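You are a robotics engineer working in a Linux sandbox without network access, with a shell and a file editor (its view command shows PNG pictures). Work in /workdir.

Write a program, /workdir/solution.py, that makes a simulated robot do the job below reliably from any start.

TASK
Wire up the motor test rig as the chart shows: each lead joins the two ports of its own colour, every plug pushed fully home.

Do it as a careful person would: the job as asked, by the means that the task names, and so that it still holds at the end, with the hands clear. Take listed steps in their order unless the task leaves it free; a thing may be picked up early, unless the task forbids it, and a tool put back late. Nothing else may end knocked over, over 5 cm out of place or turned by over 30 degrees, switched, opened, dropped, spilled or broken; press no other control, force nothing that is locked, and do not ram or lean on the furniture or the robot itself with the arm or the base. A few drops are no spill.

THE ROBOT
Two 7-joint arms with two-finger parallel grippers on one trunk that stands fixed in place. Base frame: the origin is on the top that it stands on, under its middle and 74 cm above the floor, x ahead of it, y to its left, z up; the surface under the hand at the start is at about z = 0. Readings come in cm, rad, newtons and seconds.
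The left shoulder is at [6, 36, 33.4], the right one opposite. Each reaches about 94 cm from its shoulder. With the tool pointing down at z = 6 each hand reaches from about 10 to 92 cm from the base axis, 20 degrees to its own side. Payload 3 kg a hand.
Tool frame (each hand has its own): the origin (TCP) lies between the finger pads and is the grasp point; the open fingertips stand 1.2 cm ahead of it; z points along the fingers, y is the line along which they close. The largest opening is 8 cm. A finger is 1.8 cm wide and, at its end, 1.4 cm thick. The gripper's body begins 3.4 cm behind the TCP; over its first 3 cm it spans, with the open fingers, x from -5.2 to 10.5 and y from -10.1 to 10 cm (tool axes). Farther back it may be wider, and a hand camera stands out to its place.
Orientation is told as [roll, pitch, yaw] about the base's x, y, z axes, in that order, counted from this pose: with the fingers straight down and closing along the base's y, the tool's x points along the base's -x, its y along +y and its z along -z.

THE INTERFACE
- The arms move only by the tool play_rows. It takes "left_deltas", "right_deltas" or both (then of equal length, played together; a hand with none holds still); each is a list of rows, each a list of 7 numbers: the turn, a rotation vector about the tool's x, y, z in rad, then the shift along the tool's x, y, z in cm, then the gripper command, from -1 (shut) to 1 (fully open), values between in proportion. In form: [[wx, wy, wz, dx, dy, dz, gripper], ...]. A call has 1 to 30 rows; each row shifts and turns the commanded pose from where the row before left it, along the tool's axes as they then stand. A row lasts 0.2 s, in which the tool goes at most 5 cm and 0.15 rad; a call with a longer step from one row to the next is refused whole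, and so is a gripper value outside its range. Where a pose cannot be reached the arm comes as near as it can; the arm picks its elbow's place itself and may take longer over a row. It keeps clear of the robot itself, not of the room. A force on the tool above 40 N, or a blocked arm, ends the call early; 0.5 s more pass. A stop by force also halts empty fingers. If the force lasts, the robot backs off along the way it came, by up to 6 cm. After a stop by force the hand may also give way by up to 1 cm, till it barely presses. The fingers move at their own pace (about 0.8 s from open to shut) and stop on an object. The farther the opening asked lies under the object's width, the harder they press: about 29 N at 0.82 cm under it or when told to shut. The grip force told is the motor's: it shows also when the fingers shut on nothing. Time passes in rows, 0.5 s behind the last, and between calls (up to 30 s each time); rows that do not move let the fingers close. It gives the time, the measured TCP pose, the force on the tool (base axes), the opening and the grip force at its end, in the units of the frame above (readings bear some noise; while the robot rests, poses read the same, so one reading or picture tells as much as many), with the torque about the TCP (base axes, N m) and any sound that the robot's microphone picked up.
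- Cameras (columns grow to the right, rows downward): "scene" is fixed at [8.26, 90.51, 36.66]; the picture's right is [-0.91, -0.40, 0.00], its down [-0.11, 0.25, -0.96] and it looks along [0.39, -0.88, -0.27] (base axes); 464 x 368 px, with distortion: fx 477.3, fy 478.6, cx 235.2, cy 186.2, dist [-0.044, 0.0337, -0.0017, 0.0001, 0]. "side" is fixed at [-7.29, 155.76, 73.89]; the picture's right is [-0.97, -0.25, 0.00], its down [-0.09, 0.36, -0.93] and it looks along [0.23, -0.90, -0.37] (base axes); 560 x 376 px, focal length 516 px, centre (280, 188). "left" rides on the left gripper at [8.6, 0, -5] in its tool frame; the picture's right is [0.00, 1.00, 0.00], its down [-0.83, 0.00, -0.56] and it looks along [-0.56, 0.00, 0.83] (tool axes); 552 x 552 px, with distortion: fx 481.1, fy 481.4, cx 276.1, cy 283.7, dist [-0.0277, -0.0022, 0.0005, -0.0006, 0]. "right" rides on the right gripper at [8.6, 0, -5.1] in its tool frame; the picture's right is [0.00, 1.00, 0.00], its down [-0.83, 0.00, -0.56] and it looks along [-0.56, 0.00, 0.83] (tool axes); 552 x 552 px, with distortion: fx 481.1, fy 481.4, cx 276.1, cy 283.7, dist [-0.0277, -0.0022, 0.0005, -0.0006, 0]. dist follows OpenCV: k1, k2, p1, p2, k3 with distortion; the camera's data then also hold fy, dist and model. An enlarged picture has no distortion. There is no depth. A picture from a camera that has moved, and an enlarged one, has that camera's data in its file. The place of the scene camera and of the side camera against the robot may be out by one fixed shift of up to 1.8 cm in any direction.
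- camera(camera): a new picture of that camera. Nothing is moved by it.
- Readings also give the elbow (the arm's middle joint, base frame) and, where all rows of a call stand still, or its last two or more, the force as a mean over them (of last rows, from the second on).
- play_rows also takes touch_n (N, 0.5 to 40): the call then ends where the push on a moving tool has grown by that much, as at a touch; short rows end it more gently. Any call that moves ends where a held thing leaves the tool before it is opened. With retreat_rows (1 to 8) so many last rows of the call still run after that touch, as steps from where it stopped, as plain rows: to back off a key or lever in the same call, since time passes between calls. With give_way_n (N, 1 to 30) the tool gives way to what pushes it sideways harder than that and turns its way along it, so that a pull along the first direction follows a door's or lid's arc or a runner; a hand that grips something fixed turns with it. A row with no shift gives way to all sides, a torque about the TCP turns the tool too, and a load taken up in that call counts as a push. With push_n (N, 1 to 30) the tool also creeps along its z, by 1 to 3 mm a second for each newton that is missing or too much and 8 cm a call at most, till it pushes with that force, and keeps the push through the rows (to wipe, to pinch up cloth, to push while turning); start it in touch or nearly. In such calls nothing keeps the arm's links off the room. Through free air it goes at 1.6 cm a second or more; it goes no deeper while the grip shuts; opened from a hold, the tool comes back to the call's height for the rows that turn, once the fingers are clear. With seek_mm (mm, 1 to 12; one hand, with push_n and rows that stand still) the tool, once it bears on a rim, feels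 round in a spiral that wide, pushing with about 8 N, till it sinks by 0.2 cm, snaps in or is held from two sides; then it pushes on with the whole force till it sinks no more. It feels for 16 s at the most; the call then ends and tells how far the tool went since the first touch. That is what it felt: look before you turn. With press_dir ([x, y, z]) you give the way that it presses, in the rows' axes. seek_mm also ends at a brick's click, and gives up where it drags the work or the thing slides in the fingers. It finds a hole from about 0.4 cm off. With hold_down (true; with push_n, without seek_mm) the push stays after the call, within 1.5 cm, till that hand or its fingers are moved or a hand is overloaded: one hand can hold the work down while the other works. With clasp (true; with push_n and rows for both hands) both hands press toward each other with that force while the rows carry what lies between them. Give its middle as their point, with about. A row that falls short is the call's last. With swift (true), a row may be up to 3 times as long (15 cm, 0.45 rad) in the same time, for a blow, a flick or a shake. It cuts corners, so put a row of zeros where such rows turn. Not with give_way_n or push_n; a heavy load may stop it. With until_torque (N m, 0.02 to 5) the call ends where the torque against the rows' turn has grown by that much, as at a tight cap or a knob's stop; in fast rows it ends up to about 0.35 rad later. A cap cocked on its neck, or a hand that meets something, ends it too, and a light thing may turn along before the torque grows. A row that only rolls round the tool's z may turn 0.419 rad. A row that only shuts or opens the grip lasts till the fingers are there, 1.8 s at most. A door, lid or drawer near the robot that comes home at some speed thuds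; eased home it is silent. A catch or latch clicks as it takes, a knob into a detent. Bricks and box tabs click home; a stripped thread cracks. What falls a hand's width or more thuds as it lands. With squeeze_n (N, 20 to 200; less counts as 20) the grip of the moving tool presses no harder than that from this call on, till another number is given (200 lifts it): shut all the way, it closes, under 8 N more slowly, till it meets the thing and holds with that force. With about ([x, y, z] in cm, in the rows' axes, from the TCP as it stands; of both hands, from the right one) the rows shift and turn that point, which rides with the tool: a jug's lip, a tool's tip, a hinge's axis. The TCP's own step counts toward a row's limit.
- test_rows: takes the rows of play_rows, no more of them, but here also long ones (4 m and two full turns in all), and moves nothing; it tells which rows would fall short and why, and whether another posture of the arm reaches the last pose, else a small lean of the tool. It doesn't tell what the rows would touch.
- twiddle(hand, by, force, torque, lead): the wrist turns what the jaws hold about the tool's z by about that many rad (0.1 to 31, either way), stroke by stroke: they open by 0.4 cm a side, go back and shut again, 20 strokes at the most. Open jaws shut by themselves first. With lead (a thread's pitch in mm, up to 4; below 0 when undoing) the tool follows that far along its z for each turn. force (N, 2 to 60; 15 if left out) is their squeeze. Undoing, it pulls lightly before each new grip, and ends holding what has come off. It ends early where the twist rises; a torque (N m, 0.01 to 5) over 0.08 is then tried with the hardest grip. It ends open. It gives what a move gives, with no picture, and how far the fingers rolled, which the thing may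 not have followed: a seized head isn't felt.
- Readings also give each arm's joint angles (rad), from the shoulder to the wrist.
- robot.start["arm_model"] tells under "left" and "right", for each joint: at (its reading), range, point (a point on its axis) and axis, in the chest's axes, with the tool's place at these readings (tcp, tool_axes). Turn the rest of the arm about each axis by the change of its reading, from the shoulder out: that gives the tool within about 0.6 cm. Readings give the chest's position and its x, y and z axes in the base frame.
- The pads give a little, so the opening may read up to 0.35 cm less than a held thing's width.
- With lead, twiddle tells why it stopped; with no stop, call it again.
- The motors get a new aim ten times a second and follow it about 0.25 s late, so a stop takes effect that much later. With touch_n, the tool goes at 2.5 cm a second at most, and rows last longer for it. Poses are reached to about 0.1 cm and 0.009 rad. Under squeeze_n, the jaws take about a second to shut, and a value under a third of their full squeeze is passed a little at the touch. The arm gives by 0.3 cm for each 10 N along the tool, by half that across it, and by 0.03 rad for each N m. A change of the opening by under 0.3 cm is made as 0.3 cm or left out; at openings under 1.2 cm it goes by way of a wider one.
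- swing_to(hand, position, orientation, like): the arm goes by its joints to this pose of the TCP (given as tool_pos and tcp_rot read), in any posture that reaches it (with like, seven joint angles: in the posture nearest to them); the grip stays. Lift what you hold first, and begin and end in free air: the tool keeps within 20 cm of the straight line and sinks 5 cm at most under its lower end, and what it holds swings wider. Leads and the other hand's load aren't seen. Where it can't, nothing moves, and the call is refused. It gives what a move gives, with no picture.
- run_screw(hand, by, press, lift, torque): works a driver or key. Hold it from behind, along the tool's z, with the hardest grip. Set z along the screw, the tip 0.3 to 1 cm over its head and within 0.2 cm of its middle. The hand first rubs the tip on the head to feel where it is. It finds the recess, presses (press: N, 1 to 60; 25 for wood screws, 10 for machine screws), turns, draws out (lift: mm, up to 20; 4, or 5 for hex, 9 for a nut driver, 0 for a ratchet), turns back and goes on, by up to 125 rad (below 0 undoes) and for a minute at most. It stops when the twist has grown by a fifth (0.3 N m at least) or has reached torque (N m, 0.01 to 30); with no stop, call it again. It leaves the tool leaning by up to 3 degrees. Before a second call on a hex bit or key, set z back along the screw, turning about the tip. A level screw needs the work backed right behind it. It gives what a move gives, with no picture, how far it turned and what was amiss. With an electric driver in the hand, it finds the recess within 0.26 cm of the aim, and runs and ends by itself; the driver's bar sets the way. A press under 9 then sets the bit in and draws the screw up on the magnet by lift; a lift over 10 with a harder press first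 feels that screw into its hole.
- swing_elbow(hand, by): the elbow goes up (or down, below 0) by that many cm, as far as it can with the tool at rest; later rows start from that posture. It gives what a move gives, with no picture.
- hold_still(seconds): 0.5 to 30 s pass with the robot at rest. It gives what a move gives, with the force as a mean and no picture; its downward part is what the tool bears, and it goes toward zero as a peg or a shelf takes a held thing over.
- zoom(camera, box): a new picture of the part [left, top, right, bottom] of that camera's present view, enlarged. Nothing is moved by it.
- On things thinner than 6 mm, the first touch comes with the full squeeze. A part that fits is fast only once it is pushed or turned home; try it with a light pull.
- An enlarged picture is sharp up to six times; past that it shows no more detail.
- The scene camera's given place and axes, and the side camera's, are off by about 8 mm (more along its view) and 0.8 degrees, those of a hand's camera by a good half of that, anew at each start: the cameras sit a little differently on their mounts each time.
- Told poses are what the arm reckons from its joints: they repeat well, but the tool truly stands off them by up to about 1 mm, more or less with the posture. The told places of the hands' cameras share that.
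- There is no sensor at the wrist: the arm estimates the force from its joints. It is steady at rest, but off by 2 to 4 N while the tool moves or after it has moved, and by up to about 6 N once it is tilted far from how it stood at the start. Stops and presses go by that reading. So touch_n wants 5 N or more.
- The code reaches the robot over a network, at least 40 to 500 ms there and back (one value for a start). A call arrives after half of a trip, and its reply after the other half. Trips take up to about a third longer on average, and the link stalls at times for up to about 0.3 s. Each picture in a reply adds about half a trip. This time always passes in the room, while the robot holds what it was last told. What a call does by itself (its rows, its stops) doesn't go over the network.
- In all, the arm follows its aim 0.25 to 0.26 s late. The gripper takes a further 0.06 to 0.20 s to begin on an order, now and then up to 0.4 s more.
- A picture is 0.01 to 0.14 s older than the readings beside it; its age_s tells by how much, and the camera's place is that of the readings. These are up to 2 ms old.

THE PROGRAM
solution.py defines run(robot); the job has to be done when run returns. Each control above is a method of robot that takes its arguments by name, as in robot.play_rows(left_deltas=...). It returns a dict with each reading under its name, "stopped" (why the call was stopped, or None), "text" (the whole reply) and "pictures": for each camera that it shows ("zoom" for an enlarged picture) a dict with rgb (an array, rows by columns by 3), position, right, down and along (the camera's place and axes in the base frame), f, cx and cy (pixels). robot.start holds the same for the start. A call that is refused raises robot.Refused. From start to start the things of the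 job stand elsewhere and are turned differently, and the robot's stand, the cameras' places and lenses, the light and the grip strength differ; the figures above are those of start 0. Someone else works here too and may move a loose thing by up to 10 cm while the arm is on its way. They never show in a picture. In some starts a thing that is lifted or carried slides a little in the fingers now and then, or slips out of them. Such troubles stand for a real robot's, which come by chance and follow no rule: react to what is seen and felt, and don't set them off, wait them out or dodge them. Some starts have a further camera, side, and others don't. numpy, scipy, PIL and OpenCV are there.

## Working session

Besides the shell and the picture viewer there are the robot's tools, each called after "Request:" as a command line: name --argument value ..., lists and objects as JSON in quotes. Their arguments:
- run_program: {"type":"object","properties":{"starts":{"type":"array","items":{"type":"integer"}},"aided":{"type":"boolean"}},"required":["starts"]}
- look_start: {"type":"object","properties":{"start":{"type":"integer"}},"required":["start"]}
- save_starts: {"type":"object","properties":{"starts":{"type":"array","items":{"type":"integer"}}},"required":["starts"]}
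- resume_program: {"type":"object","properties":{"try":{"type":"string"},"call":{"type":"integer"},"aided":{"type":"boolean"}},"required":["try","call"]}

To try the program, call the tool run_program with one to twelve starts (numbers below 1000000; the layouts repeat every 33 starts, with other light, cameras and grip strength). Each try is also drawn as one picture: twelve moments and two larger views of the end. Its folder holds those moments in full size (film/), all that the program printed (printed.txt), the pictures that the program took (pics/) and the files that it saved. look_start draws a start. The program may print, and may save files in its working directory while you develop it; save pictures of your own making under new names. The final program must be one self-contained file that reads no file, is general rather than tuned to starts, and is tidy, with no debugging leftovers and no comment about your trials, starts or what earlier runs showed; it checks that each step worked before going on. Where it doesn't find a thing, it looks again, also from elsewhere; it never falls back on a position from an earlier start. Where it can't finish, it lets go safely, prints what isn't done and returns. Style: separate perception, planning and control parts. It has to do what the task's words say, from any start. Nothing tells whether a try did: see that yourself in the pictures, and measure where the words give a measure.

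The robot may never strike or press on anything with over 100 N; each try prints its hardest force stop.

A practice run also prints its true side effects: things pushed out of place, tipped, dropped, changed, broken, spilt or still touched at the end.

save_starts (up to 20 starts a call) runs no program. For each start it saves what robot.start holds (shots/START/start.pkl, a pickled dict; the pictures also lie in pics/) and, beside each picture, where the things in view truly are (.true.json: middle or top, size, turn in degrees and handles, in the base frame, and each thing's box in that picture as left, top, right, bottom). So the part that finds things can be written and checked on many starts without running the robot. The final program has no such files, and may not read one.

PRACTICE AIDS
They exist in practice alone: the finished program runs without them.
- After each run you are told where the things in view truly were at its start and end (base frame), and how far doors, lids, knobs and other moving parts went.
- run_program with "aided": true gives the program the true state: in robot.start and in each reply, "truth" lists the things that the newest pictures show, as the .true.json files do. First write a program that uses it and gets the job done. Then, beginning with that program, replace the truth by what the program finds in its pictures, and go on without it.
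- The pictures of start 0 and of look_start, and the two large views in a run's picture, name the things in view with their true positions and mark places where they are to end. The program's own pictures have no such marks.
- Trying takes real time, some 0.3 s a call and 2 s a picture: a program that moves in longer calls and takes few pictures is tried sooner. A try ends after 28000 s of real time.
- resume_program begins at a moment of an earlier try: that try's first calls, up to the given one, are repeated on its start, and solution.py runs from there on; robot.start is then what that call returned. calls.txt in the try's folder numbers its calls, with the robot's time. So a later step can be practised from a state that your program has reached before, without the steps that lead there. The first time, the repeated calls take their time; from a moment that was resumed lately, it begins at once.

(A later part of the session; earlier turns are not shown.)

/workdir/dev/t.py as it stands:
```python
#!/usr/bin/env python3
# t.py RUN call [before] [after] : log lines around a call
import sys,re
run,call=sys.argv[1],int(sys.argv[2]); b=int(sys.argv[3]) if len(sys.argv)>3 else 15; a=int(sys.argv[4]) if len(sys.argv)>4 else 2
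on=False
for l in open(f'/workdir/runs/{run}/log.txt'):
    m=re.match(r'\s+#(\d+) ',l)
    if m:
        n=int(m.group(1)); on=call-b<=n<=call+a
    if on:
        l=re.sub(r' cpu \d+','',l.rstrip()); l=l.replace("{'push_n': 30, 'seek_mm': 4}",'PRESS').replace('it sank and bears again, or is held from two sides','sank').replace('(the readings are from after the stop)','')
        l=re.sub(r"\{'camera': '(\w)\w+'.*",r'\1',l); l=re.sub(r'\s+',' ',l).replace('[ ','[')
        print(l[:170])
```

Request:
run_program --starts '[60,61,62,63,64,65,66,67,68,69]' --aided true

```text
start 60: the program ran to its end; ended at 1719 s after 1032 calls; force stops 0; side effects: none; picture: runs/076_start60/film.png
truly, at the start (base frame, cm): red lead middle [39.4, 31.8, 0.3]; red plug middle [40.6, 23.9, 0.6], turned -149.0 degrees; red plug middle [44.6, 25.9, 0.6], turned -157.0 degrees; black lead middle [37.2, 33.8, 0.4]; black plug middle [31.6, 28.0, 0.6], turned -39.0 degrees; black plug middle [35.6, 26.0, 0.6], turned -3.0 degrees; blue lead middle [39.2, -23.3, 0.5]; blue plug middle [43.7, -16.4, 0.6], turned 161.0 degrees; yellow lead middle [34.4, -27.2, 0.4]; yellow plug middle [30.5, -20.1, 0.6], turned -160.0 degrees; yellow plug middle [34.1, -19.6, 0.6], turned 112.0 degrees; orange lead middle [24.4, -10.4, 0.5]; orange plug middle [18.7, -4.9, 0.6], turned -145.0 degrees; orange plug middle [22.5, -2.7, 0.6], turned -147.0 degrees; white lead middle [21.9, 22.2, 0.3]; white plug middle [17.3, 16.0, 0.6], turned -150.0 degrees
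truly, at the end (base frame, cm): red lead middle [33.2, 10.2, 5.0]; red plug middle [29.2, 13.1, 4.0], turned -90.0 degrees; red plug middle [36.2, 6.9, 3.7], turned 72.0 degrees; black lead middle [36.1, 12.5, 8.6]; black plug middle [29.2, 15.5, 4.0], turned -148.0 degrees; black plug middle [39.8, 6.9, 3.7], turned -166.0 degrees; blue lead middle [43.7, -1.3, 6.9]; blue plug middle [40.5, -5.6, 3.7], turned -60.0 degrees; blue plug middle [40.5, 0.3, 3.7], turned 131.0 degrees; yellow lead middle [39.0, -3.0, 8.8]; yellow plug middle [37.7, -5.6, 3.7], turned -15.0 degrees; yellow plug middle [37.7, 0.3, 3.7], turned -176.0 degrees; orange lead middle [35.0, -2.8, 5.1]; orange plug middle [34.9, -5.6, 3.7], turned 41.0 degrees; orange plug middle [34.9, 0.3, 3.7], turned 59.0 degrees; white lead middle [31.4, 6.5, 6.2]
12 [] #216 yellow: something is in fingers' way / #264 yellow: grasp missed / #331 yellow: NG

start 61: the program ran to its end; ended at 3139 s after 2139 calls; force stops 4, the hardest at 44 N; side effects: none; picture: runs/076_start61/film.png
truly, at the start (base frame, cm): red lead middle [40.9, 32.2, 0.3]; red plug middle [39.1, 24.5, 0.6], turned -175.0 degrees; red plug middle [43.5, 24.7, 0.6], turned -175.0 degrees; black lead middle [33.2, 32.0, 0.3]; black plug middle [31.2, 24.2, 0.6], turned -177.0 degrees; black plug middle [35.6, 24.4, 0.6], turned -176.0 degrees; blue lead middle [41.8, -22.9, 0.3]; blue plug middle [46.7, -16.6, 0.6], turned 159.0 degrees; yellow lead middle [33.3, -28.2, 0.3]; yellow plug middle [33.5, -20.3, 0.6], turned 164.0 degrees; yellow plug middle [37.7, -21.6, 0.6], turned 164.0 degrees; orange lead middle [20.0, -16.6, 0.3]; orange plug middle [16.9, -9.2, 0.6], turned -172.0 degrees; orange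 plug middle [21.3, -8.7, 0.6], turned -172.0 degrees; white lead middle [21.7, 34.1, 0.3]; white plug middle [18.5, 27.1, 0.6], turned -137.0 degrees
truly, at the end (base frame, cm): red lead middle [31.9, 8.2, 6.6]; red plug middle [36.2, 6.9, 3.7], turned -163.0 degrees; red plug middle [29.2, 13.1, 4.0], turned 112.0 degrees; black lead middle [34.9, 11.2, 7.3]; black plug middle [39.8, 6.9, 3.7], turned -50.0 degrees; black plug middle [29.2, 15.5, 4.0], turned -30.0 degrees; blue lead middle [42.6, -3.5, 9.3]; blue plug middle [40.5, 0.3, 3.8], turned -90.0 degrees; blue plug middle [40.5, -5.6, 3.7], turned 106.0 degrees; yellow lead middle [40.2, -4.2, 8.6]; yellow plug middle [37.7, 0.3, 3.7], turned -107.0 degrees; yellow plug middle [37.7, -5.6, 3.7], turned 135.0 degrees; orange lead middle [37.8, -4.1, 8.7]; orange plug middle [34.9, 0.3, 3.7], turned 179.0 degrees; orange plug middle [34.9, -5.6, 3.7], turned 91.0 degrees; white lead middle [32.1, 3.1, 5.9]
12 [] #137 blue: NG / #588 white: plug did not snap in / #913 red: right hand did not get there (stopped in row 5 (right h / #1194 black: plug sits badly in fingers / #1287 black: no loose plug was found / #1323 red: a plug is out of its port again / #1323 red: a plug is out of its port again / #1369 black: right hand did not get there (out of reach) / #1373 right hand did not get there (stopped in row 2 (right hand): / #1415 white: a plug stands 0.12 cm high / #1429 black: a plug stands 0.29 cm high / #1499 black: a plug stands 0.31 cm high / #1555 red: right hand did not get there (stopped in row

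start 62: the program ran to its end; ended at 1779 s after 1221 calls; force stops 0; side effects: none; picture: runs/076_start62/film.png
truly, at the start (base frame, cm): red lead middle [42.9, 25.3, 0.3]; red plug middle [44.1, 17.4, 0.6], turned -154.0 degrees; red plug middle [48.1, 19.2, 0.6], turned -154.0 degrees; black lead middle [36.7, 31.3, 0.3]; black plug middle [34.4, 23.6, 0.6], turned -179.0 degrees; black plug middle [38.8, 23.6, 0.6], turned -179.0 degrees; blue lead middle [53.5, -19.8, 0.3]; blue plug middle [47.3, -14.7, 0.6], turned -143.0 degrees; blue plug middle [50.9, -12.2, 0.6], turned -144.0 degrees; yellow lead middle [37.1, -22.3, 0.3]; yellow plug middle [34.8, -14.7, 0.6], turned -177.0 degrees; yellow plug middle [39.2, -14.6, 0.6], turned -177.0 degrees; orange lead middle [30.8, -24.9, 0.3]; orange plug middle [24.7, -19.8, 0.6], turned -144.0 degrees; orange plug middle [28.3, -17.3, 0.6], turned -144.0 degrees; white lead middle [24.2, 31.5, 0.3]
truly, at the end (base frame, cm): red lead middle [32.6, 12.4, 9.7]; red plug middle [29.2, 13.1, 4.0], turned -47.0 degrees; red plug middle [36.2, 6.9, 3.7], turned -16.0 degrees; black lead middle [32.7, 8.7, 5.3]; black plug middle [39.8, 6.9, 3.7], turned -165.0 degrees; black plug middle [29.2, 15.5, 4.0], turned -1.0 degrees; blue lead middle [43.7, -1.3, 7.2]; blue plug middle [40.5, -5.6, 3.7], turned -46.0 degrees; blue plug middle [40.5, 0.3, 3.8], turned 135.0 degrees; yellow lead middle [40.6, -2.9, 9.0]; yellow plug middle [37.7, 0.3, 3.7], turned -105.0 degrees; yellow plug middle [37.7, -5.6, 3.7], turned 152.0 degrees; orange lead middle [35.8, -0.3, 7.7]; orange plug middle [34.9, -5.6, 3.7], turned 28.0 degrees; orange plug middle [34.9, 0.3, 3.7], turned 166.0 degrees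; white lead middle [33.0, 2.5, 7.6]
12 [] #324 orange: plug sits badly in fingers / #437 white: NG / #608 white: a plug is out of its port again / #730 red: NG / #950 red: a plug is out of its port again / #950 red: a plug is out of its port again

start 63: the program ran to its end; ended at 1542 s after 960 calls; force stops 1, the hardest at 40 N; side effects: none; picture: runs/076_start63/film.png
truly, at the start (base frame, cm): red lead middle [45.9, 28.4, 0.3]; red plug middle [41.0, 22.2, 0.6], turned 160.0 degrees; red plug middle [45.0, 20.5, 0.6], turned 160.0 degrees; black lead middle [32.3, 32.5, 0.3]; black plug middle [31.7, 24.5, 0.6], turned -167.0 degrees; black plug middle [36.0, 25.5, 0.6], turned -166.0 degrees; blue lead middle [42.7, -23.9, 0.3]; blue plug middle [39.5, -16.6, 0.6], turned -170.0 degrees; blue plug middle [43.8, -16.0, 0.6], turned -171.0 degrees; yellow lead middle [34.3, -23.5, 0.3]; yellow plug middle [31.4, -16.1, 0.6], turned -173.0 degrees; yellow plug middle [35.8, -15.7, 0.6], turned -173.0 degrees; orange lead middle [21.2, -24.2, 0.3]; orange plug middle [20.4, -16.3, 0.6], turned 172.0 degrees; orange plug middle [24.7, -17.0, 0.6], turned 172.0 degrees; white lead middle [23.3, 19.4, 0.3]
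truly, at the end (base frame, cm): red lead middle [35.0, 12.2, 7.6]; red plug middle [29.2, 13.1, 4.0], turned -89.0 degrees; red plug middle [36.2, 6.9, 3.8], turned 150.0 degrees; black lead middle [35.5, 12.5, 8.9]; black plug middle [39.8, 6.9, 3.7], turned 15.0 degrees; black plug middle [29.2, 15.5, 4.0], turned 92.0 degrees; blue lead middle [43.5, -1.3, 6.6]; blue plug middle [40.5, -5.6, 3.7], turned -44.0 degrees; blue plug middle [40.5, 0.3, 3.8], turned 131.0 degrees; yellow lead middle [40.5, -2.1, 9.7]; yellow plug middle [37.7, -5.6, 3.7], turned -93.0 degrees; yellow plug middle [37.7, 0.3, 3.7], turned 137.0 degrees; orange lead middle [36.0, -2.0, 5.9]; orange plug middle [34.9, -5.6, 3.7], turned 30.0 degrees; orange plug middle [34.9, 0.3, 3.7], turned 91.0 degrees; white lead middle [32.2, 2.3, 6.2]
12 [] #272 orange: left hand did not get there (stopped in row 5 (left  / #817 white: a plug stands 0.13 cm high / #887 black: a plug stands 0.14 cm high

start 64: the program ran to its end; ended at 3539 s after 2466 calls; force stops 2, the hardest at 46 N; side effects: none; picture: runs/076_start64/film.png
truly, at the start (base frame, cm): red lead middle [39.9, 28.2, 0.3]; red plug middle [38.9, 20.3, 0.6], turned -128.0 degrees; red plug middle [43.2, 20.9, 0.6], turned -170.0 degrees; black lead middle [33.8, 35.0, 0.3]; black plug middle [32.6, 27.1, 0.6], turned -171.0 degrees; black plug middle [36.9, 27.6, 0.6], turned 8.0 degrees; blue lead middle [38.9, -29.8, 0.3]; blue plug middle [39.0, -21.8, 0.6], turned 165.0 degrees; blue plug middle [43.2, -23.1, 0.6], turned 165.0 degrees; yellow lead middle [33.4, -26.4, 0.3]; yellow plug middle [31.1, -18.8, 0.6], turned -178.0 degrees; yellow plug middle [35.5, -18.7, 0.6], turned -178.0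 degrees; orange lead middle [12.0, -18.1, 0.3]; orange plug middle [11.0, -10.2, 0.6], turned 173.0 degrees; orange plug middle [15.3, -10.9, 0.6], turned 173.0 degrees; white lead middle [23.7, 29.0, 0.3]
truly, at the end (base frame, cm): red lead middle [34.7, 10.7, 5.8]; red plug middle [29.2, 13.1, 4.0], turned -91.0 degrees; red plug middle [36.2, 6.9, 3.7], turned 64.0 degrees; black lead middle [35.2, 12.5, 9.5]; black plug middle [39.8, 6.9, 3.7], turned 1.0 degrees; black plug middle [29.2, 15.5, 4.0], turned 133.0 degrees; blue lead middle [40.2, -3.3, 6.5]; blue plug middle [40.5, -5.6, 3.7], turned -13.0 degrees; blue plug middle [40.5, 0.3, 3.7], turned 45.0 degrees; yellow lead middle [31.6, -5.9, 4.0]; yellow plug middle [37.7, -5.6, 3.7], turned -120.0 degrees; yellow plug middle [25.7, 1.1, 1.3], turned 7.0 degrees; orange lead middle [27.8, -9.5, 5.4]; orange plug middle [23.8, -7.6, 1.1], turned 173.0 degrees; orange plug middle [34.9, -5.6, 3.7], turned 1.0 degrees; white lead middle [32.2, 3.6, 6.8]
10 ['yellow', 'orange'] #226 blue: a plug is out of its port again / #691 black: NG / #870 blue: plug sits badly in fingers / #920 yellow: a plug is out of its port again / #920 yellow: a plug is out of its port again / #920 orange: a plug is out of its port again / #920 orange: a plug is out of its port again / #996 blue: plug sits badly in fingers / #1121 blue: left hand did not get there (stopped in row 4 (left ha / #1241 yellow: NG / #1344 orange: something is in fingers' way / #1478 yellow: a plug is out of its port again / #1581 orange: a plug stands 0.12 cm high / #1631 blue: NG / #1703 blue: no loose plug was

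start 65: the program ran to its end; ended at 1335 s after 752 calls; force stops 0; side effects: none; picture: runs/076_start65/film.png
truly, at the start (base frame, cm): red lead middle [42.1, 28.4, 0.3]; red plug middle [40.3, 20.7, 0.6], turned -175.0 degrees; red plug middle [44.7, 20.9, 0.6], turned -175.0 degrees; black lead middle [36.1, 34.7, 0.3]; black plug middle [33.8, 27.0, 0.6], turned -179.0 degrees; black plug middle [38.2, 27.0, 0.6], turned -178.0 degrees; blue lead middle [44.4, -25.9, 0.3]; blue plug middle [41.6, -18.4, 0.6], turned -173.0 degrees; blue plug middle [46.0, -18.1, 0.6], turned -174.0 degrees; yellow lead middle [32.2, -23.0, 0.3]; yellow plug middle [32.7, -15.1, 0.6], turned 162.0 degrees; yellow plug middle [36.8, -16.5, 0.6], turned 162.0 degrees; orange lead middle [23.0, -27.9, 0.3]; orange plug middle [19.1, -21.0, 0.6], turned -165.0 degrees; orange plug middle [23.4, -20.0, 0.6], turned -165.0 degrees; white lead middle [28.3, 28.5, 0.3]
truly, at the end (base frame, cm): red lead middle [34.8, 11.7, 6.8]; red plug middle [29.2, 13.1, 4.0], turned -89.0 degrees; red plug middle [36.2, 6.9, 3.7], turned 64.0 degrees; black lead middle [34.4, 11.9, 8.9]; black plug middle [39.8, 6.9, 3.7], turned -7.0 degrees; black plug middle [29.2, 15.5, 4.0], turned 135.0 degrees; blue lead middle [43.8, -1.3, 7.7]; blue plug middle [40.5, -5.6, 3.7], turned -61.0 degrees; blue plug middle [40.5, 0.3, 3.7], turned 135.0 degrees; yellow lead middle [40.3, -3.7, 9.4]; yellow plug middle [37.7, 0.3, 3.7], turned -177.0 degrees; yellow plug middle [37.7, -5.6, 3.7], turned 89.0 degrees; orange lead middle [37.6, -3.8, 9.0]; orange plug middle [34.9, 0.3, 3.7], turned -178.0 degrees; orange plug middle [34.9, -5.6, 3.7], turned 90.0 degrees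; white lead middle [31.1, 6.7, 7.3]
12 []

start 66: the program ran to its end; ended at 1967 s after 1094 calls; force stops 0; side effects: none; picture: runs/076_start66/film.png
truly, at the start (base frame, cm): red lead middle [49.9, 33.1, 0.3]; red plug middle [45.2, 26.7, 0.6], turned 162.0 degrees; red plug middle [49.4, 25.2, 0.6], turned 162.0 degrees; black lead middle [37.0, 29.0, 0.3]; black plug middle [32.7, 22.3, 0.6], turned 165.0 degrees; black plug middle [37.0, 21.1, 0.6], turned 166.0 degrees; blue lead middle [42.1, -22.9, 0.3]; blue plug middle [39.3, -15.4, 0.6], turned -174.0 degrees; blue plug middle [43.7, -15.0, 0.6], turned -174.0 degrees; yellow lead middle [35.0, -25.2, 0.3]; yellow plug middle [30.8, -18.5, 0.6], turned -162.0 degrees; yellow plug middle [35.0, -17.2, 0.6], turned -162.0 degrees; orange lead middle [27.0, -19.9, 0.3]; orange plug middle [20.5, -15.2, 0.6], turned -140.0 degrees; orange plug middle [24.0, -12.5, 0.6], turned -141.0 degrees; white lead middle [23.7, 34.5, 0.3]
truly, at the end (base frame, cm): red lead middle [34.5, 10.0, 7.8]; red plug middle [29.2, 13.1, 4.0], turned 162.0 degrees; red plug middle [36.2, 6.9, 3.7], turned 12.0 degrees; black lead middle [33.3, 10.1, 5.1]; black plug middle [39.8, 6.9, 3.7], turned 120.0 degrees; black plug middle [29.2, 15.5, 4.0], turned -1.0 degrees; blue lead middle [43.8, -1.4, 8.6]; blue plug middle [40.5, -5.6, 3.7], turned -91.0 degrees; blue plug middle [40.5, 0.3, 3.7], turned 134.0 degrees; yellow lead middle [40.8, -2.6, 8.4]; yellow plug middle [37.7, 0.3, 3.8], turned -120.0 degrees; yellow plug middle [37.7, -5.6, 3.7], turned 165.0 degrees; orange lead middle [38.3, -1.7, 8.6]; orange plug middle [34.9, -5.6, 3.7], turned -90.0 degrees; orange plug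 middle [34.9, 0.3, 3.7], turned 101.0 degrees; white lead middle [27.6, 1.5, 8.7]
12 [] #601 black: left hand did not get there (stopped in row 5 (left h / #712 red: a plug is out of its port again / #712 red: a plug is out of its port again / #737 black: something is in fingers' way / #916 red: no loose plug was found

start 67: the program ran to its end; ended at 3050 s after 1984 calls; force stops 2, the hardest at 175 N; side effects: none; picture: runs/076_start67/film.png
truly, at the start (base frame, cm): red lead middle [42.9, 31.4, 0.3]; red plug middle [40.0, 24.0, 0.6], turned 177.0 degrees; red plug middle [44.4, 23.6, 0.6], turned 177.0 degrees; black lead middle [33.9, 35.1, 0.3]; black plug middle [31.3, 27.6, 0.6], turned 178.0 degrees; black plug middle [35.7, 27.4, 0.6], turned 179.0 degrees; blue lead middle [46.0, -26.4, 0.3]; blue plug middle [40.6, -20.5, 0.6], turned -151.0 degrees; blue plug middle [44.6, -18.6, 0.6], turned -152.0 degrees; yellow lead middle [34.2, -24.7, 0.3]; yellow plug middle [31.9, -17.0, 0.6], turned -178.0 degrees; orange lead middle [13.0, -16.0, 0.3]; orange plug middle [14.7, -8.3, 0.6], turned 153.0 degrees; orange plug middle [18.6, -10.4, 0.6], turned 153.0 degrees; white lead middle [10.3, 18.0, 0.3]; white plug middle [10.5, 10.3, 0.6], turned -111.0 degrees
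truly, at the end (base frame, cm): red lead middle [32.5, 8.2, 6.9]; red plug middle [29.2, 13.1, 4.0], turned -92.0 degrees; red plug middle [36.2, 6.9, 3.7], turned -137.0 degrees; black lead middle [34.9, 12.0, 9.5]; black plug middle [39.8, 6.9, 3.7], turned 15.0 degrees; black plug middle [29.2, 15.5, 4.0], turned 118.0 degrees; blue lead middle [39.8, -5.4, 7.2]; blue plug middle [40.5, -5.6, 3.7], turned -134.0 degrees; blue plug middle [40.5, 0.3, 3.7], turned 18.0 degrees; yellow lead middle [37.9, -1.6, 4.7]; yellow plug middle [37.7, -5.6, 3.7], turned -86.0 degrees; yellow plug middle [37.7, 0.3, 3.7], turned 141.0 degrees; orange lead middle [36.8, -1.7, 6.4]; orange plug middle [34.9, 0.3, 3.7], turned -75.0 degrees; orange plug middle [34.9, -5.6, 3.7], turned 137.0 degrees; white lead middle [31.6, 6.4, 6.9]
12 [] #215 blue: a plug is out of its port again / #812 blue: grasp missed / #868 blue: grasp missed / #979 orange: a plug is out of its port again / #1017 orange: something is in fingers' way / #1072 orange: left arm was stopped (stopped (left hand): force on  / #1121 blue: a plug is out of its port again / #1159 orange: NG / #1351 blue: plug did not snap in / #1431 blue: right hand did not get there (stopped in row 1 (left h / #1568 blue: no loose plug was found / #1628 orange: something is in fingers' way / #1701 orange: NG / #1842 blue: left hand did not get there (stopped in row 4 (left ha

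start 68: the program ran to its end; ended at 1505 s after 1042 calls; force stops 0; side effects: none; picture: runs/076_start68/film.png
truly, at the start (base frame, cm): red lead middle [49.3, 29.7, 0.3]; red plug middle [44.3, 23.5, 0.6], turned 159.0 degrees; red plug middle [48.4, 21.8, 0.6], turned 159.0 degrees; black lead middle [32.0, 28.4, 0.3]; black plug middle [32.6, 20.4, 0.6], turned -158.0 degrees; black plug middle [36.7, 21.9, 0.6], turned -158.0 degrees; blue lead middle [40.9, -22.2, 0.3]; blue plug middle [39.3, -14.4, 0.6], turned 178.0 degrees; blue plug middle [43.7, -14.7, 0.6], turned 177.0 degrees; yellow lead middle [31.9, -27.1, 0.3]; yellow plug middle [32.7, -19.2, 0.6], turned 160.0 degrees; yellow plug middle [36.8, -20.8, 0.6], turned 160.0 degrees; orange lead middle [8.2, -18.5, 0.3]; orange plug middle [11.0, -11.1, 0.6], turned 145.0 degrees; orange plug middle [14.5, -13.7, 0.6], turned 145.0 degrees; white lead middle [24.3, 33.9, 0.3]
truly, at the end (base frame, cm): red lead middle [34.8, 11.5, 8.8]; red plug middle [29.2, 13.1, 4.0], turned -38.0 degrees; red plug middle [36.2, 6.9, 3.7], turned 105.0 degrees; black lead middle [34.5, 9.9, 4.8]; black plug middle [39.8, 6.9, 3.7], turned -136.0 degrees; black plug middle [29.2, 15.5, 4.0], turned 3.0 degrees; blue lead middle [42.7, -1.8, 5.1]; blue plug middle [40.5, -5.6, 3.7], turned -60.0 degrees; blue plug middle [40.5, 0.3, 3.8], turned 136.0 degrees; yellow lead middle [40.5, -3.9, 8.1]; yellow plug middle [37.7, 0.3, 3.8], turned -164.0 degrees; yellow plug middle [37.7, -5.6, 3.7], turned 135.0 degrees; orange lead middle [36.9, -0.9, 6.4]; orange plug middle [34.9, 0.3, 3.7], turned 154.0 degrees; orange plug middle [34.9, -5.6, 3.7], turned 87.0 degrees; white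 lead middle [31.0, 0.4, 8.4]
12 [] #231 yellow: right hand did not get there (stopped in row 6 (righ / #272 yellow: grasp missed / #341 yellow: NG / #787 red: a plug is out of its port again

start 69: the program ran to its end; ended at 3380 s after 2223 calls; force stops 1, the hardest at 43 N; side effects: none; picture: runs/076_start69/film.png
truly, at the start (base frame, cm): red lead middle [41.1, 31.4, 0.3]; red plug middle [39.1, 23.7, 0.6], turned -176.0 degrees; red plug middle [43.5, 23.8, 0.6], turned -176.0 degrees; black lead middle [33.2, 30.4, 0.3]; black plug middle [31.4, 22.6, 0.6], turned -175.0 degrees; black plug middle [35.8, 22.8, 0.6], turned -174.0 degrees; blue lead middle [41.5, -28.4, 0.3]; blue plug middle [39.9, -20.6, 0.6], turned 178.0 degrees; blue plug middle [44.3, -20.9, 0.6], turned 177.0 degrees; yellow lead middle [33.5, -26.2, 0.3]; yellow plug middle [31.2, -18.6, 0.6], turned -177.0 degrees; yellow plug middle [35.6, -18.5, 0.6], turned -177.0 degrees; orange lead middle [20.8, -21.4, 0.3]; orange plug middle [21.2, -13.4, 0.6], turned 163.0 degrees; orange plug middle [25.3, -14.8, 0.6], turned 163.0 degrees; white lead middle [25.7, 34.6, 0.3]
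truly, at the end (base frame, cm): red lead middle [68.8, -51.9, -3.1]; red plug middle [73.4, -53.0, -13.3], turned -30.0 degrees; red plug middle [66.2, -43.4, 0.7], turned -19.0 degrees; black lead middle [33.3, 9.9, 7.1]; black plug middle [39.8, 6.9, 3.7], turned 46.0 degrees; black plug middle [29.2, 15.5, 4.0], turned 0.0 degrees; blue lead middle [43.1, -3.1, 6.2]; blue plug middle [40.5, -5.6, 3.7], turned -105.0 degrees; blue plug middle [40.5, 0.3, 3.7], turned -2.0 degrees; yellow lead middle [41.0, -3.3, 6.8]; yellow plug middle [37.7, -5.6, 3.7], turned -47.0 degrees; yellow plug middle [37.7, 0.3, 3.7], turned 121.0 degrees; orange lead middle [37.4, -1.2, 7.7]; orange plug middle [34.9, -5.6, 3.7], turned -16.0 degrees; orange plug middle [34.9, 0.3, 3.7], turned 178.0 degrees; white lead middle [28.1, 2.6, 8.4]
10 ['red'] #219 blue: a plug is out of its port again / #340 yellow: a plug is out of its port again / #493 white: plug sits badly in fingers / #544 white: a plug is out of its port again / #554 white: plug is not where it was seen / #761 white: plug did not snap in / #817 red: left hand did not get there (stopped in row 6 (left han / #875 red: NG / #1090 red: a plug is out of its port again / #1090 red: a plug is out of its port again / #1212 blue: NG / #1361 orange: a plug is out of its port again / #1391 orange: NG / #1613 red: no loose plug was found / #1671 red: no loose plug was found / #1716 red:
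```

```bash
cd /workdir; cp -r src dev/bak/src_076; cat dev/pops.py; python3 dev/pops.py '076_*' | cut -c1-200 | head -70; grep -h "175 N" -B12 -A3 runs/076_start67/log.txt | cut -c1-230
```

```text
import re,glob,sys
for d in sorted(p for g in sys.argv[1:] for p in glob.glob('/workdir/runs/'+g)):
    step=''; k=0
    for l in open(d+'/log.txt'):
        if l.startswith('>'): step=re.sub(r' cpu.*','',l[2:].strip()); k=0
        elif l.lstrip().startswith('#'): k+=1
        if 'heard' in l and 'pop' in l: print(d.split('/')[-1],re.search(r'#\d+',l)[0],step,'+%d'%k,re.search(r' w [\d.]+',l)[0])
076_start60 #314 grasp_standing yellow>1 +8  w 1.06
076_start61 #1269 grasp_standing black>11 +8  w 1.04
076_start61 #1284 leave_plug right black>11 +6  w 5.54
076_start61 #1286 leave_plug right black>11 +8  w 6.04
076_start61 #1506 grasp_standing black>11 . +7  w 1.1
076_start61 #1886 grasp_standing black>11 +7  w 1.04
076_start62 #542 hand_over left white>8 +2  w 0.97
076_start62 #915 leave_plug right black>11 +6  w 5.54
076_start62 #917 leave_plug right black>11 +8  w 6.02
076_start64 #195 leave_plug right yellow>1 +6  w 5.52
076_start64 #857 grasp_standing blue>3 +9  w 1.11
076_start64 #858 grasp_standing blue>3 +10  w 1.08
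076_start64 #859 lay_down right blue>3 . +1  w 1.08
076_start64 #985 grasp_standing blue>0 +7  w 1.08
076_start64 #1437 leave_plug left orange>2 +6  w 5.49
076_start64 #1612 grasp_standing blue>0 +9  w 1.02
076_start64 #1678 grasp_standing blue>0 +10  w 1.05
076_start64 #1827 grasp_standing yellow>4 +6  w 1.08
076_start64 #2140 leave_plug right blue>3 +12  w 5.52
076_start64 #2142 leave_plug right blue>3 +14  w 6.03
076_start64 #2341 set_down left +4  w 5.46
076_start66 #690 leave_plug right black>11 +12  w 5.54
076_start66 #692 leave_plug right black>11 +14  w 6.05
076_start67 #194 leave_plug right yellow>1 +6  w 5.5
076_start67 #945 leave_plug left blue>0 +6  w 5.5
076_start67 #1072 set_down left +3  w 1.06
076_start67 #1140 grasp_standing orange>2 +9  w 0.99
076_start67 #1270 grasp_standing blue>3 +9  w 1.08
076_start67 #1550 grasp_standing blue>0 +6  w 1.01
076_start68 #318 grasp_standing yellow>1 +7  w 1.09
076_start68 #760 leave_plug right black>11 +12  w 5.54
076_start69 #190 leave_plug right yellow>1 +6  w 5.55
076_start69 #317 leave_plug right orange>2 +6  w 5.51
076_start69 #613 hand_over right white>9 +1  w 1.06
076_start69 #1066 leave_plug right black>11 +12  w 5.55
076_start69 #1068 leave_plug right black>11 +14  w 5.97
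076_start69 #1190 grasp_standing blue>3 +6  w 1.06
076_start69 #1338 leave_plug left yellow>1 +6  w 5.55
   #1421 t2266 play r [ 43.68 -22.46  26.21] [ 0  0 62] w 1.01 F [2. 1. 2.]   
> hand_over right blue>0 cpu 131
   #1422 t2269 swin r [ 36.75 -26.07  26.03] [ 33 -24  87] w 1.01 F [ 4. -0. -0.]   
   #1423 t2270 play l [36.96 36.99 44.01] [  0   0 -90] w 4.0 F [0. 0. 3.]   
   #1424 t2273 swin l [44.15  3.79 41.94] [-48  -9 -16] w 4.0 F [-0.  2. -1.]   
   #1425 t2276 swin l [ 36.63 -18.38  28.64] [ 7 66 95] w 4.0 F [-1.  0.  0.]   
   #1426 zoom {'camera': 'left', 'box': [165, 180, 379, 395]}
   fit 90 over blue [-1.22 -0.01  0.86] slope 2 moved [-0.06 -0.01 -0.11] [-0.03 -0.02] roll 0 fit 0.58
   #1427 t2277 play l [ 36.52 -21.58  27.41] [ 6 64 94] w 4.0 F [-1.  2.  1.]   
   #1428 t2279 play l [ 36.47 -22.93  26.7 ] [ 7 63 95] w 4.0 F [-1.  0.  1.] {'touch_n': 12}  
   #1429 t2281 play l [ 36.46 -22.92  26.7 ] [ 7 63 95] w 1.08 F [-1. -1.  1.]   
   #1430 t2282 play r [ 36.77 -26.05  26.02] [ 33 -24  87] w 3.01 F [ 3.  0. -0.]   
   #1431 t2283 play r [ 36.77 -26.06  26.  ] [ 33 -24  87] w 3.01 F [ 2. -0.  2.]  the force on the tool passed its limit at 175 N (the readings are from after the stop) 
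TROUBLE blue lead: the right hand did not get there (stopped in row 1 (left hand): the force on the tool passed its limit at 175 N (the readings are from after the stop); the commanded pose is now the measured one)
   SNAP recover
   #1432 camera {'camera': 'right'}
   #1433 camera {'camera': 'left'}
```

```bash
cd /workdir; python3 dev/t.py 076_start64 195 12 3 | cut -c1-200; echo; python3 dev/t.py 076_start67 194 9 3 | cut -c1-200; echo;  python3 dev/t.py 076_start62 915 9 3 | cut -c1-200; diff <(sed -n '/def leave_plug/,/def seat_again/p;/def let_go/,/^def centred/p;/def plug_in/,/def push_home/p' dev/bak/src_075/i_job.py) /dev/null | cut -c1-150 | head -90; python3 dev/pops.py '07[2-5]_*' | grep -v grasp_standing | cut -c1-100
```

```text
 #183 t300 play r [37.61 -5.67 10.59] [0 2 135] w 1.02 F [-1. -0. 1.]
 curl 191
> push_pin_home right yellow>1 . False
 #184 t301 play r [37.58 -5.65 9.49] [0 1 135] w 0.99 F [-0. 1. 1.]
> measure_hold right .
 #185 zoom r
 fit 14 hold yellow tip [0.15 0.11 4.38] tilt [2. 0.] abs 0 moved [0.05 0.1 0.07] [0.06 0. ] roll 0 fit 0.82
 #186 zoom r
 disc [-0.03 0.07 0. ]
 #187 t303 play r [37.68 -5.58 7.35] [1 -2 135] w 0.99 F [-0. 0. 1.]
 #188 t320 play r [37.85 -5.49 6.18] [1 -2 137] w 1.02 F [-2. -5. 5.] {'push_n': 10, 'seek_mm': 4}
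> twist_home right
 #189 t323 play r [37.8 -5.64 5.59] [0 -2 137] w 1.02 F [-1. -2. 23.] {'push_n': 24, 'give_way_n': 2} heard: snap
> leave_plug right yellow>1
 #190 t324 play r [37.77 -5.65 5.59] [0 -2 137] w 1.02 F [4. -1. 8.]
 #191 t325 play r [37.76 -5.66 5.58] [0 -2 137] w 1.71 F [0. -0. 1.]
 #192 t326 play r [37.69 -5.78 7.44] [1 -2 137] w 1.71 F [0. 0. 1.]
 #193 zoom r
 port 1 [0.01 0.83 0.27] [np.float64(0.0)]
 #194 t328 play r [37.69 -5.77 7.43] [1 -2 137] w 5.52 F [0. 0. 1.]
 #195 t331 play r [40.2 -8.01 16.38] [1 -2 137] w 5.52 F [1. -1. 1.] heard: pop
 #196 t332 play r [40.21 -8.02 16.38] [1 -2 137] w 6.03 F [0. -1. 0.]
 #197 t334 swin r [36.99 -37.02 43.98] [0 0 90] w 6.03 F [1. 0. 1.]
> check_ports
> watch_ports .
 #198 t335 play l [37.03 37.02 44.03] [0 0 -90] w 7.98 F [-0. 1. 0.]

 #185 zoom r
 disc [-0.1 0.09 0. ]
 #186 t330 play r [37.83 -5.7 7.49] [0 -2 136] w 1.01 F [3. -0. 2.]
 #187 t340 play r [37.49 -5.52 6.1 ] [0 -1 136] w 1.01 F [3. -0. 2.] {'push_n': 10, 'seek_mm': 4} sank
> twist_home right
 #188 t342 play r [37.64 -5.49 5.54] [0 -2 136] w 1.01 F [1. -3. 25.] {'push_n': 24, 'give_way_n': 2} heard: snap
> leave_plug right yellow>1
 #189 t343 play r [37.62 -5.52 5.54] [0 -2 136] w 1.01 F [5. 1. 10.]
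 #190 t345 play r [37.61 -5.53 5.53] [0 -2 136] w 1.72 F [2. -1. 3.]
 #191 t346 play r [37.5 -5.73 7.43] [0 -1 136] w 1.72 F [0. -2. 1.]
 #192 zoom r
 port 1 [0. 0.8 0.25] [np.float64(0.0)]
 #193 t348 play r [37.53 -5.7 7.44] [0 -1 136] w 5.5 F [0. -0. 2.]
 #194 t351 play r [39.93 -7.9 16.49] [0 -2 136] w 5.5 F [2. -2. 2.] heard: pop
 #195 t352 play r [39.92 -7.89 16.38] [0 -2 136] w 6.01 F [2. -2. 2.]
 #196 t355 swin r [36.96 -36.97 44.02] [0 0 90] w 6.01 F [2. -0. 2.]
> check_ports
> watch_ports .
 #197 t356 play l [37.01 36.98 44. ] [0 0 -90] w 7.99 F [-0. -2. -1.]

 #906 zoom r
 disc [0.05 -0.08 0. ]
 #907 t1381 play r [29.21 15.48 6.99] [0 -2 45] w 1.08 F [1. -1. 1.]
 #908 t1390 play r [29.09 15.51 5.82] [-1 -2 45] w 1.05 F [4. -1. 1.] {'push_n': 10, 'seek_mm': 4} sank
> twist_home right
 #909 t1392 play r [29.14 15.52 5.25] [-1 -3 45] w 1.03 F [2. -4. 23.] {'push_n': 24, 'give_way_n': 2} heard: snap
> leave_plug right black>11
 #910 t1393 play r [29.13 15.5 5.25] [-1 -3 45] w 1.03 F [4. 0. 12.]
 #911 t1394 play r [29.13 15.51 5.26] [-1 -3 45] w 1.73 F [3. -1. 1.]
 #912 t1396 play r [28.96 15.19 6.8 ] [-1 -2 45] w 1.73 F [3. -0. -2.]
 #913 zoom r
 port 11 [-0.03 0.67 0.18] [np.float64(-0.0)]
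 #914 t1397 play r [28.98 15.21 6.88] [-1 -2 44] w 5.51 F [3. -1. -2.]
 #915 t1400 play r [26.44 12.89 15.58] [-1 -2 45] w 5.54 F [4. -0. -4.] heard: pop
 #916 t1401 play r [26.49 12.89 15.63] [-1 -2 45] w 6.05 F [3. 1. -5.]
 #917 t1404 swin r [44.12 -12.1 32.81] [-3 1 67] w 6.02 F [1. 1. -2.] heard: pop, thud, thud
 #918 t1406 swin r [36.94 -37. 43.97] [0 0 90] w 6.02 F [2. 1. -2.]
> check_ports
> watch_ports .
072_start14 #22  +22  w 1.06
072_start14 #59  +59  w 1.04
072_start14 #66  +66  w 1.04
072_start14 #80  +80  w 1.04
072_start14 #87  +87  w 1.06
072_start14 #95  +95  w 1.06
072_start14 #103  +103  w 1.06
072_start14 #111  +111  w 1.04
072_start14 #119  +119  w 1.04
072_start14 #127  +127  w 1.04
072_start14 #251  +251  w 1.04
072_start14 #265  +265  w 1.04
072_start14 #302  +302  w 1.04
072_start14 #311  +311  w 1.06
072_start14 #337  +337  w 1.04
072_start14 #346  +346  w 1.06
072_start14 #355  +355  w 1.04
072_start14 #372  +372  w 1.04
073_start1 #243 hand_over left yellow>4 +11  w 3.01
073_start1 #880 go_over_plug black 11 +9  w 1.14
073_start13 #120 go_over_plug blue 0 +9  w 1.04
073_start6 #510 go_over_plug orange 2 +8  w 1.0
073_start6 #1136 set_down left +9  w 2.23
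074_start12 #680 push_on_shoulder left red 7 . +8  w 5.54
074_start24 #641 set_down left +3  w 5.07
074_start6 #319 set_down left +1  w 3.03
074_start6 #1438 hand_over left yellow>4 +15  w 3.04
075_start39 #1069 go_over_plug white 9 +8  w 1.04
075_start55 #547 push_on_shoulder right white 8 . +6  w 1.72
075_start59 #862 push_on_shoulder right black 11 . +6  w 1.7sed: can't read dev/bak/src_075/i_job.py: No such file or directory
```

```bash
cd /workdir; ls dev/bak/src_075 dev/bak | head -60 | tr '\n' ' '; f=$(find dev/bak/src_075 dev/bak/src_074 -name 'i_job.py' | head -1); echo $f; sed -n '/def let_go/,/^def centred/p;/def plug_in/,/def go_over_port/p' $f; python3 dev/t.py 075_start50 190 14 14 | cut -c1-150
```

```text
dev/bak: cable_side.py src_036 src_045 src_047 src_055 src_056 src_061 src_072 src_073 src_074 src_076 dev/bak/src_074/i_job.py
    def plug_in(self, hand, errand):
        shape, load, self.room.rig = errand.shape, self.loads[hand], self.rigs[hand]
        ways = self.planner.insertions(hand, errand, load.hold, (0, np.pi) if shape.keyed else ROLLS,
                                       self.hands.joints(hand), load.curl)
        way = self.lay_down(hand, errand, ways) if load.anchor is None else self.go_over_port(hand, ways)
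        (self.push_blade_home if shape.keyed else self.push_pin_home)(hand, errand, way.roll)
        self.room.seated[errand.port] = BEARINGS[bearing_of(self.hands.pose(hand)[:3, :3] @ load.curl)]
        del self.loads[hand]
        self.hands.relax(hand)
        self.hands.fingers(hand, RELEASE_OPENING)
        self.hands.back(hand, 2)
        self.push_on_shoulder(hand, shape, errand.port, load.outlet)

    def push_again(self, shape, port, rise):
        self.room.seated.setdefault(port, np.zeros(3))
        hand = self.go_over_plug(shape, port)[0]
        self.push_on_shoulder(hand, shape, port, np.sign(self.room.seated[port] @ self.hands.pose(hand)[:3, 0]), rise)

    def push_on_shoulder(self, hand, shape, port, outlet, rise=0.0):
        """Push a plug fully home with the fingertips on its shoulder, feel that it is, and leave it."""
        seat = seated_pose(self.room.rig, port, shape)
        axes = (inverse(seat) @ self.hands.pose(hand))[:2, :2]
        home = seat @ turn("z", np.arctan2(-axes[0, 1], axes[1, 1])) @ inverse(inline_hold(shape, -SHOULDER_GAP))
        self.hands.opening[hand] = RELEASE_OPENING
        self.hands.play(hand, straight(self.hands.pose(hand), shifted(home, (0.45 + rise) * UP), 0.7))
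        self.hands.fingers(hand, NECK_OPENING)
        for force in (12, 20):
            self.hands.press(hand, force)
            height = (self.hands.pose(hand) - home)[2, 3]
            if height < 0.12:
                break
        self.note_height(port, height)
        self.hands.relax(hand)
        self.let_go(hand, outlet)
        self.rest(hand)

    def note_height(self, port, height):
        pass

    def go_over_port(self, hand, ways):
    def let_go(self, hand, outlet=0):
        """Open the fingers a little, and draw them off the plug and its cable."""
        if self.hands.opening[hand] > 5 or np.abs(self.hands.joints(hand) - self.planner.rests[hand]).max() < 0.1:
            return
        self.hands.fingers(hand, max(self.hands.opening[hand], RELEASE_OPENING))
        self.hands.back(hand, 2.2)
        opening, way = self.planner.withdrawal(hand, self.hands.joints(hand), self.hands.pose(hand), outlet)
        self.hands.fingers(hand, opening)
        self.hands.play(hand, way)
        self.hands.fingers(hand, 6)


def centred(hold):
 #176 t369 swin r [44.59 -18.46 32.41] [2 0 45] w 6.01 F [1. -0. 2.]
 #177 t372 swin r [36.95 -37.02 43.97] [0 0 90] w 6.01 F [-0. 1. 1.]
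> wire yellow
> connect yellow>1
> pick_up yellow>1
> choose_pick yellow>1
 #178 t373 play r [36.97 -37.01 43.96] [0 0 90] w 8.01 F [-0. 1. 1.]
 #179 t376 swin r [38.69 -25.86 32.39] [14 16 37] w 8.01 F [1. 2. 1.]
 #180 t378 swin r [36.03 -19.55 25.03] [0 34 0] w 8.01 F [3. -1. 3.]
 #181 camera r
 #182 zoom r
 #183 zoom r
 #184 t384 swin r [38.58 -19.56 23.25] [19 7 77] w 8.01 F [-0. -0. 3.]
 #185 t387 swin r [40.52 -18.82 22.74] [6 -5 145] w 8.01 F [2. 0. 2.]
 #186 t389 swin r [41.52 -17.93 22.92] [0 0 -170] w 8.01 F [2. 2. -0.]
 #187 zoom r
 fit 11 rest yellow [31.7 -19.12 0.56] slope 1 moved [0.01 0.01 0.22] [0.01 -0.01] roll 0 fit 0.91 | err [0. -0.02 -0.04] 90
 #188 t394 swin r [36.94 -37.05 44.03] [0 0 90] w 8.01 F [1. 0. 0.]
 #189 t396 play l [37. 36.94 44.01] [0 0 -90] w 3.54 F [1. -2. 0.]
 #190 t399 swin l [43.61 -7.07 17.06] [5 5 -82] w 3.54 F [1. -2. 1.]
 #191 t400 swin l [31.5 -18.01 6.31] [0 1 -80] w 3.54 F [1. -1. -1.]
 #192 zoom l
 fit 12 near yellow [31.63 -19.21 0.56] slope 0 moved [0. -0.09 -0.08] [-0.01 0. ] roll 0 fit [0.83] | err [-0.07 -0.11 -0.04] 90
 #193 t403 play l [31.47 -18.06 2.73] [0 0 -80] w 2.05 F [-1. -3. -1.]
 #194 t405 play l [31.38 -18.12 1.26] [0 0 -80] w 2.05 F [-3. -2. 0.] {'touch_n': 12}
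 #195 t407 play l [31.38 -18.12 1.26] [0 0 -80] w 1.01 F [-3. -2. -0.]
 #196 t411 play l [31.42 -17.96 26.21] [0 0 -80] w 1.01 F [-0. -2. -1.]
> hand_over left yellow>1
 #197 t414 swin l [33.43 -15.42 26.29] [-11 -20 -63] w 1.01 F [-1. -3. -0.]
 #198 t415 play r [36.99 -37.01 44. ] [0 0 90] w 4.0 F [0. 0. 1.]
 #199 t418 swin r [36.54 -29.22 34.07] [35 10 25] w 4.0 F [-2. 1. 0.]
 #200 t420 swin r [36.93 -22.51 28.33] [11 70 -51] w 4.0 F [-1. 1. 0.]
 #201 zoom r
 fit 13 over yellow [-1.1 -0. 0.77] slope 3 moved [-0.05 -0. 0.02] [-0.05 -0. ] roll 0 fit 0.74
 #202 t423 play r [35.28 -19.4 27.28] [9 67 -52] w 4.0 F [1. 2. 1.]
 #203 t425 play r [34.69 -18.14 26.58] [8 67 -54] w 4.0 F [0. 2. -1.] {'touch_n': 12}
 #204 t427 play r [34.7 -18.15 26.57] [8 67 -54] w 1.06 F [1. 2. -1.]ls: cannot access 'dev/bak/src_075': No such file or directory
find: ‘dev/bak/src_075’: No such file or directory
```

```bash
cd /workdir; cat dev/q.py; python3 dev/q.py 076_start64:186,193 076_start67:185,192 076_start62:906,913
```

```text
exec(open('/workdir/dev/env.py').read())
ims=[]; A=[a for a in sys.argv[1:] if a[0]!='-']
for a in A:
    x,_,ns=a.partition(':'); d=rundir(x); PM=picmap(d)
    for n in ns.split(','):
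        lo,_,hi=n.partition('-')
        for k in range(int(lo),int(hi or lo)+1):
            for p in [PM[k]] if k in PM else []:
                im=cv2.imread(p)[:,:,::-1].copy(); im=cv2.resize(im,None,fx=552/max(im.shape),fy=552/max(im.shape),interpolation=cv2.INTER_AREA); im=np.clip(im*1.15,0,255).astype(np.uint8); cv2.putText(im,f'{x[-8:]} #{k}',(5,25),0,.8,(255,255,255),2); ims.append(im)
big='-b' in sys.argv
save(ims,min(3 if big else 4,len(ims)),scale=.85 if big else .62)
```

View /workdir/dev/a.png

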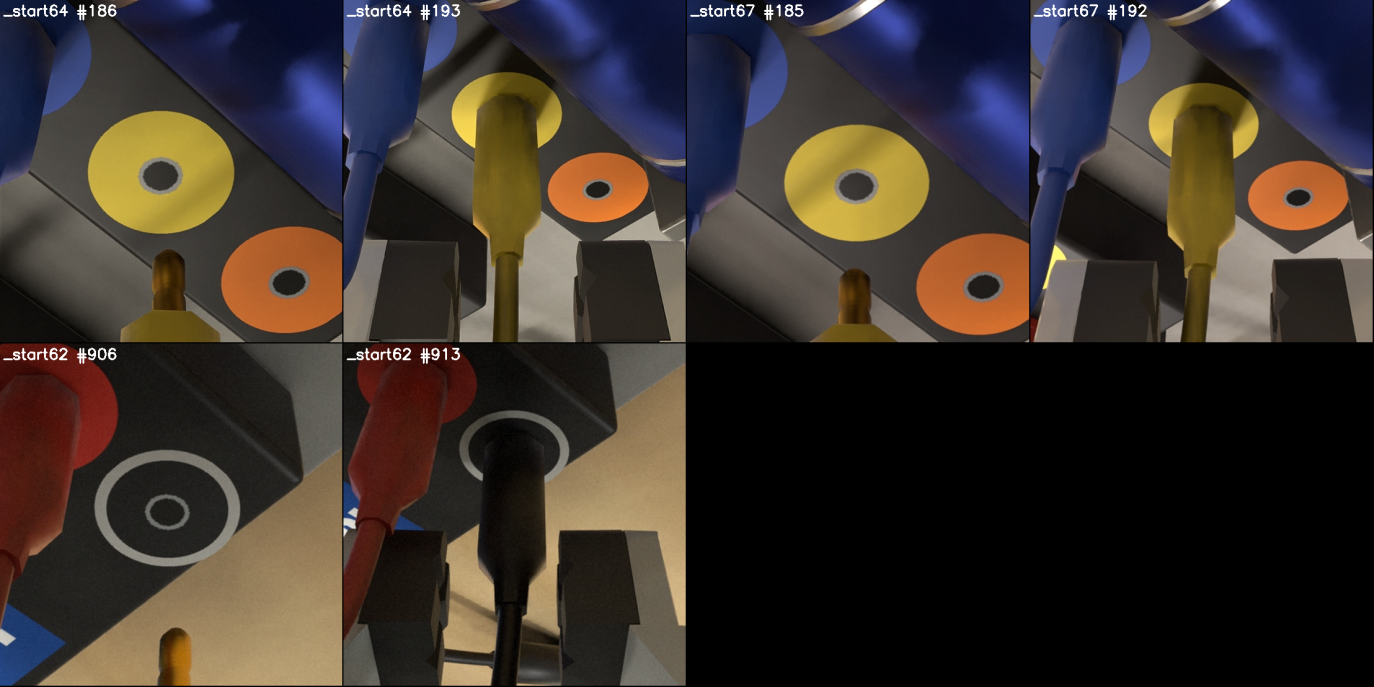

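```bash
cd /workdir; for v in 055 061 072 073; do echo == $v; sed -n '/def let_go/,/^def centred/p' dev/bak/src_$v/i_job.py | head -14; done; python3 dev/pops.py '0[56]*' '07[01]*' | grep -v grasp_standing | grep -v '  +' | cut -c1-100 | head -50; ls runs | sed 's/_.*//' | sort | uniq -c | awk '{printf "%s:%s ",$2,$1}'
```

```text
== 055
    def let_go(self, hand):
        """Open the fingers and draw back; they open wide as soon as they can, to shed the cable."""
        if self.hands.opening[hand] > 5 or np.abs(self.hands.joints(hand) - self.planner.rests[hand]).max() < 0.1:
            return
        self.hands.fingers(hand, max(self.hands.opening[hand], RELEASE_OPENING))
        self.hands.slide(hand, backed(self.hands.pose(hand), 2.3), 0.8)
        while self.planner.finger_clearance(self.hands.pose(hand), 6) < 0.1:
            self.hands.shift(hand, 1.5 * UP, 0.8)
        self.hands.fingers(hand, 6)
        self.hands.slide(hand, backed(self.hands.pose(hand), 6))


def centred(hold):
== 061
    def let_go(self, hand):
        """Open the fingers a little and draw them off the cable; if they hook one, go back and open them otherwise."""
        if self.hands.opening[hand] > 5 or np.abs(self.hands.joints(hand) - self.planner.rests[hand]).max() < 0.1:
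            return
        self.hands.fingers(hand, max(self.hands.opening[hand], RELEASE_OPENING))
        way = self.planner.withdrawal(hand, self.hands.joints(hand), self.hands.pose(hand))
        self.hands.play(hand, way[:2])
        unloaded = self.hands.force(hand)
        for opening in (3.5, 1.3, None):
            self.hands.play(hand, way[2:])
            if opening is None or length(self.hands.force(hand) - unloaded) < 4.5:
                break
            self.hands.play(hand, way[:0:-1])
            self.hands.fingers(hand, opening)
== 072
    def let_go(self, hand, outlet=0):
        """Open the fingers a little, and draw them off the plug and its cable."""
        if self.hands.opening[hand] > 5 or np.abs(self.hands.joints(hand) - self.planner.rests[hand]).max() < 0.1:
            return
        self.hands.fingers(hand, max(self.hands.opening[hand], RELEASE_OPENING))
        self.hands.back(hand, 2.2)
        opening, way = self.planner.withdrawal(hand, self.hands.joints(hand), self.hands.pose(hand), outlet)
        self.hands.fingers(hand, opening)
        self.hands.play(hand, way)
        self.hands.fingers(hand, 6)


def centred(hold):
== 073
    def let_go(self, hand, outlet=0):
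        """Open the fingers a little, and draw them off the plug and its cable."""
        if self.hands.opening[hand] > 5 or np.abs(self.hands.joints(hand) - self.planner.rests[hand]).max() < 0.1:
            return
        self.hands.fingers(hand, max(self.hands.opening[hand], RELEASE_OPENING))
        self.hands.back(hand, 2.2)
        opening, way = self.planner.withdrawal(hand, self.hands.joints(hand), self.hands.pose(hand), outlet)
        self.hands.fingers(hand, opening)
        self.hands.play(hand, way)
        self.hands.fingers(hand, 6)


def centred(hold):
002:1 004:1 005:1 006:1 007:1 008:1 009:1 010:1 011:1 012:1 013:1 014:1 015:1 016:1 017:1 018:1 019:1 020:1 023:11 024:11 025:11 026:1 027:1 028:1 029:1 030:3 031:3 032:6 033:1 034:1 035:1 036:4 037:1 038:1 039:1 040:1 041:1 042:2 043:6 044:1 045:1 046:6 047:1 048:6 049:1 050:1 051:1 052:3 053:1 054:1 055:1 056:8 057:1 058:1 059:1 060:8 061:8 062:1 063:1 064:1 065:1 066:1 067:1 068:1 069:1 070:1 071:1 072:1 073:8 074:8 075:10 076:10 Traceback (most recent call last):
  File "/workdir/dev/pops.py", line 4, in <module>
    for l in open(d+'/log.txt'):
             ~~~~^^^^^^^^^^^^^^
FileNotFoundError: [Errno 2] No such file or directory: '/workdir/runs/050_start4/log.txt'
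```

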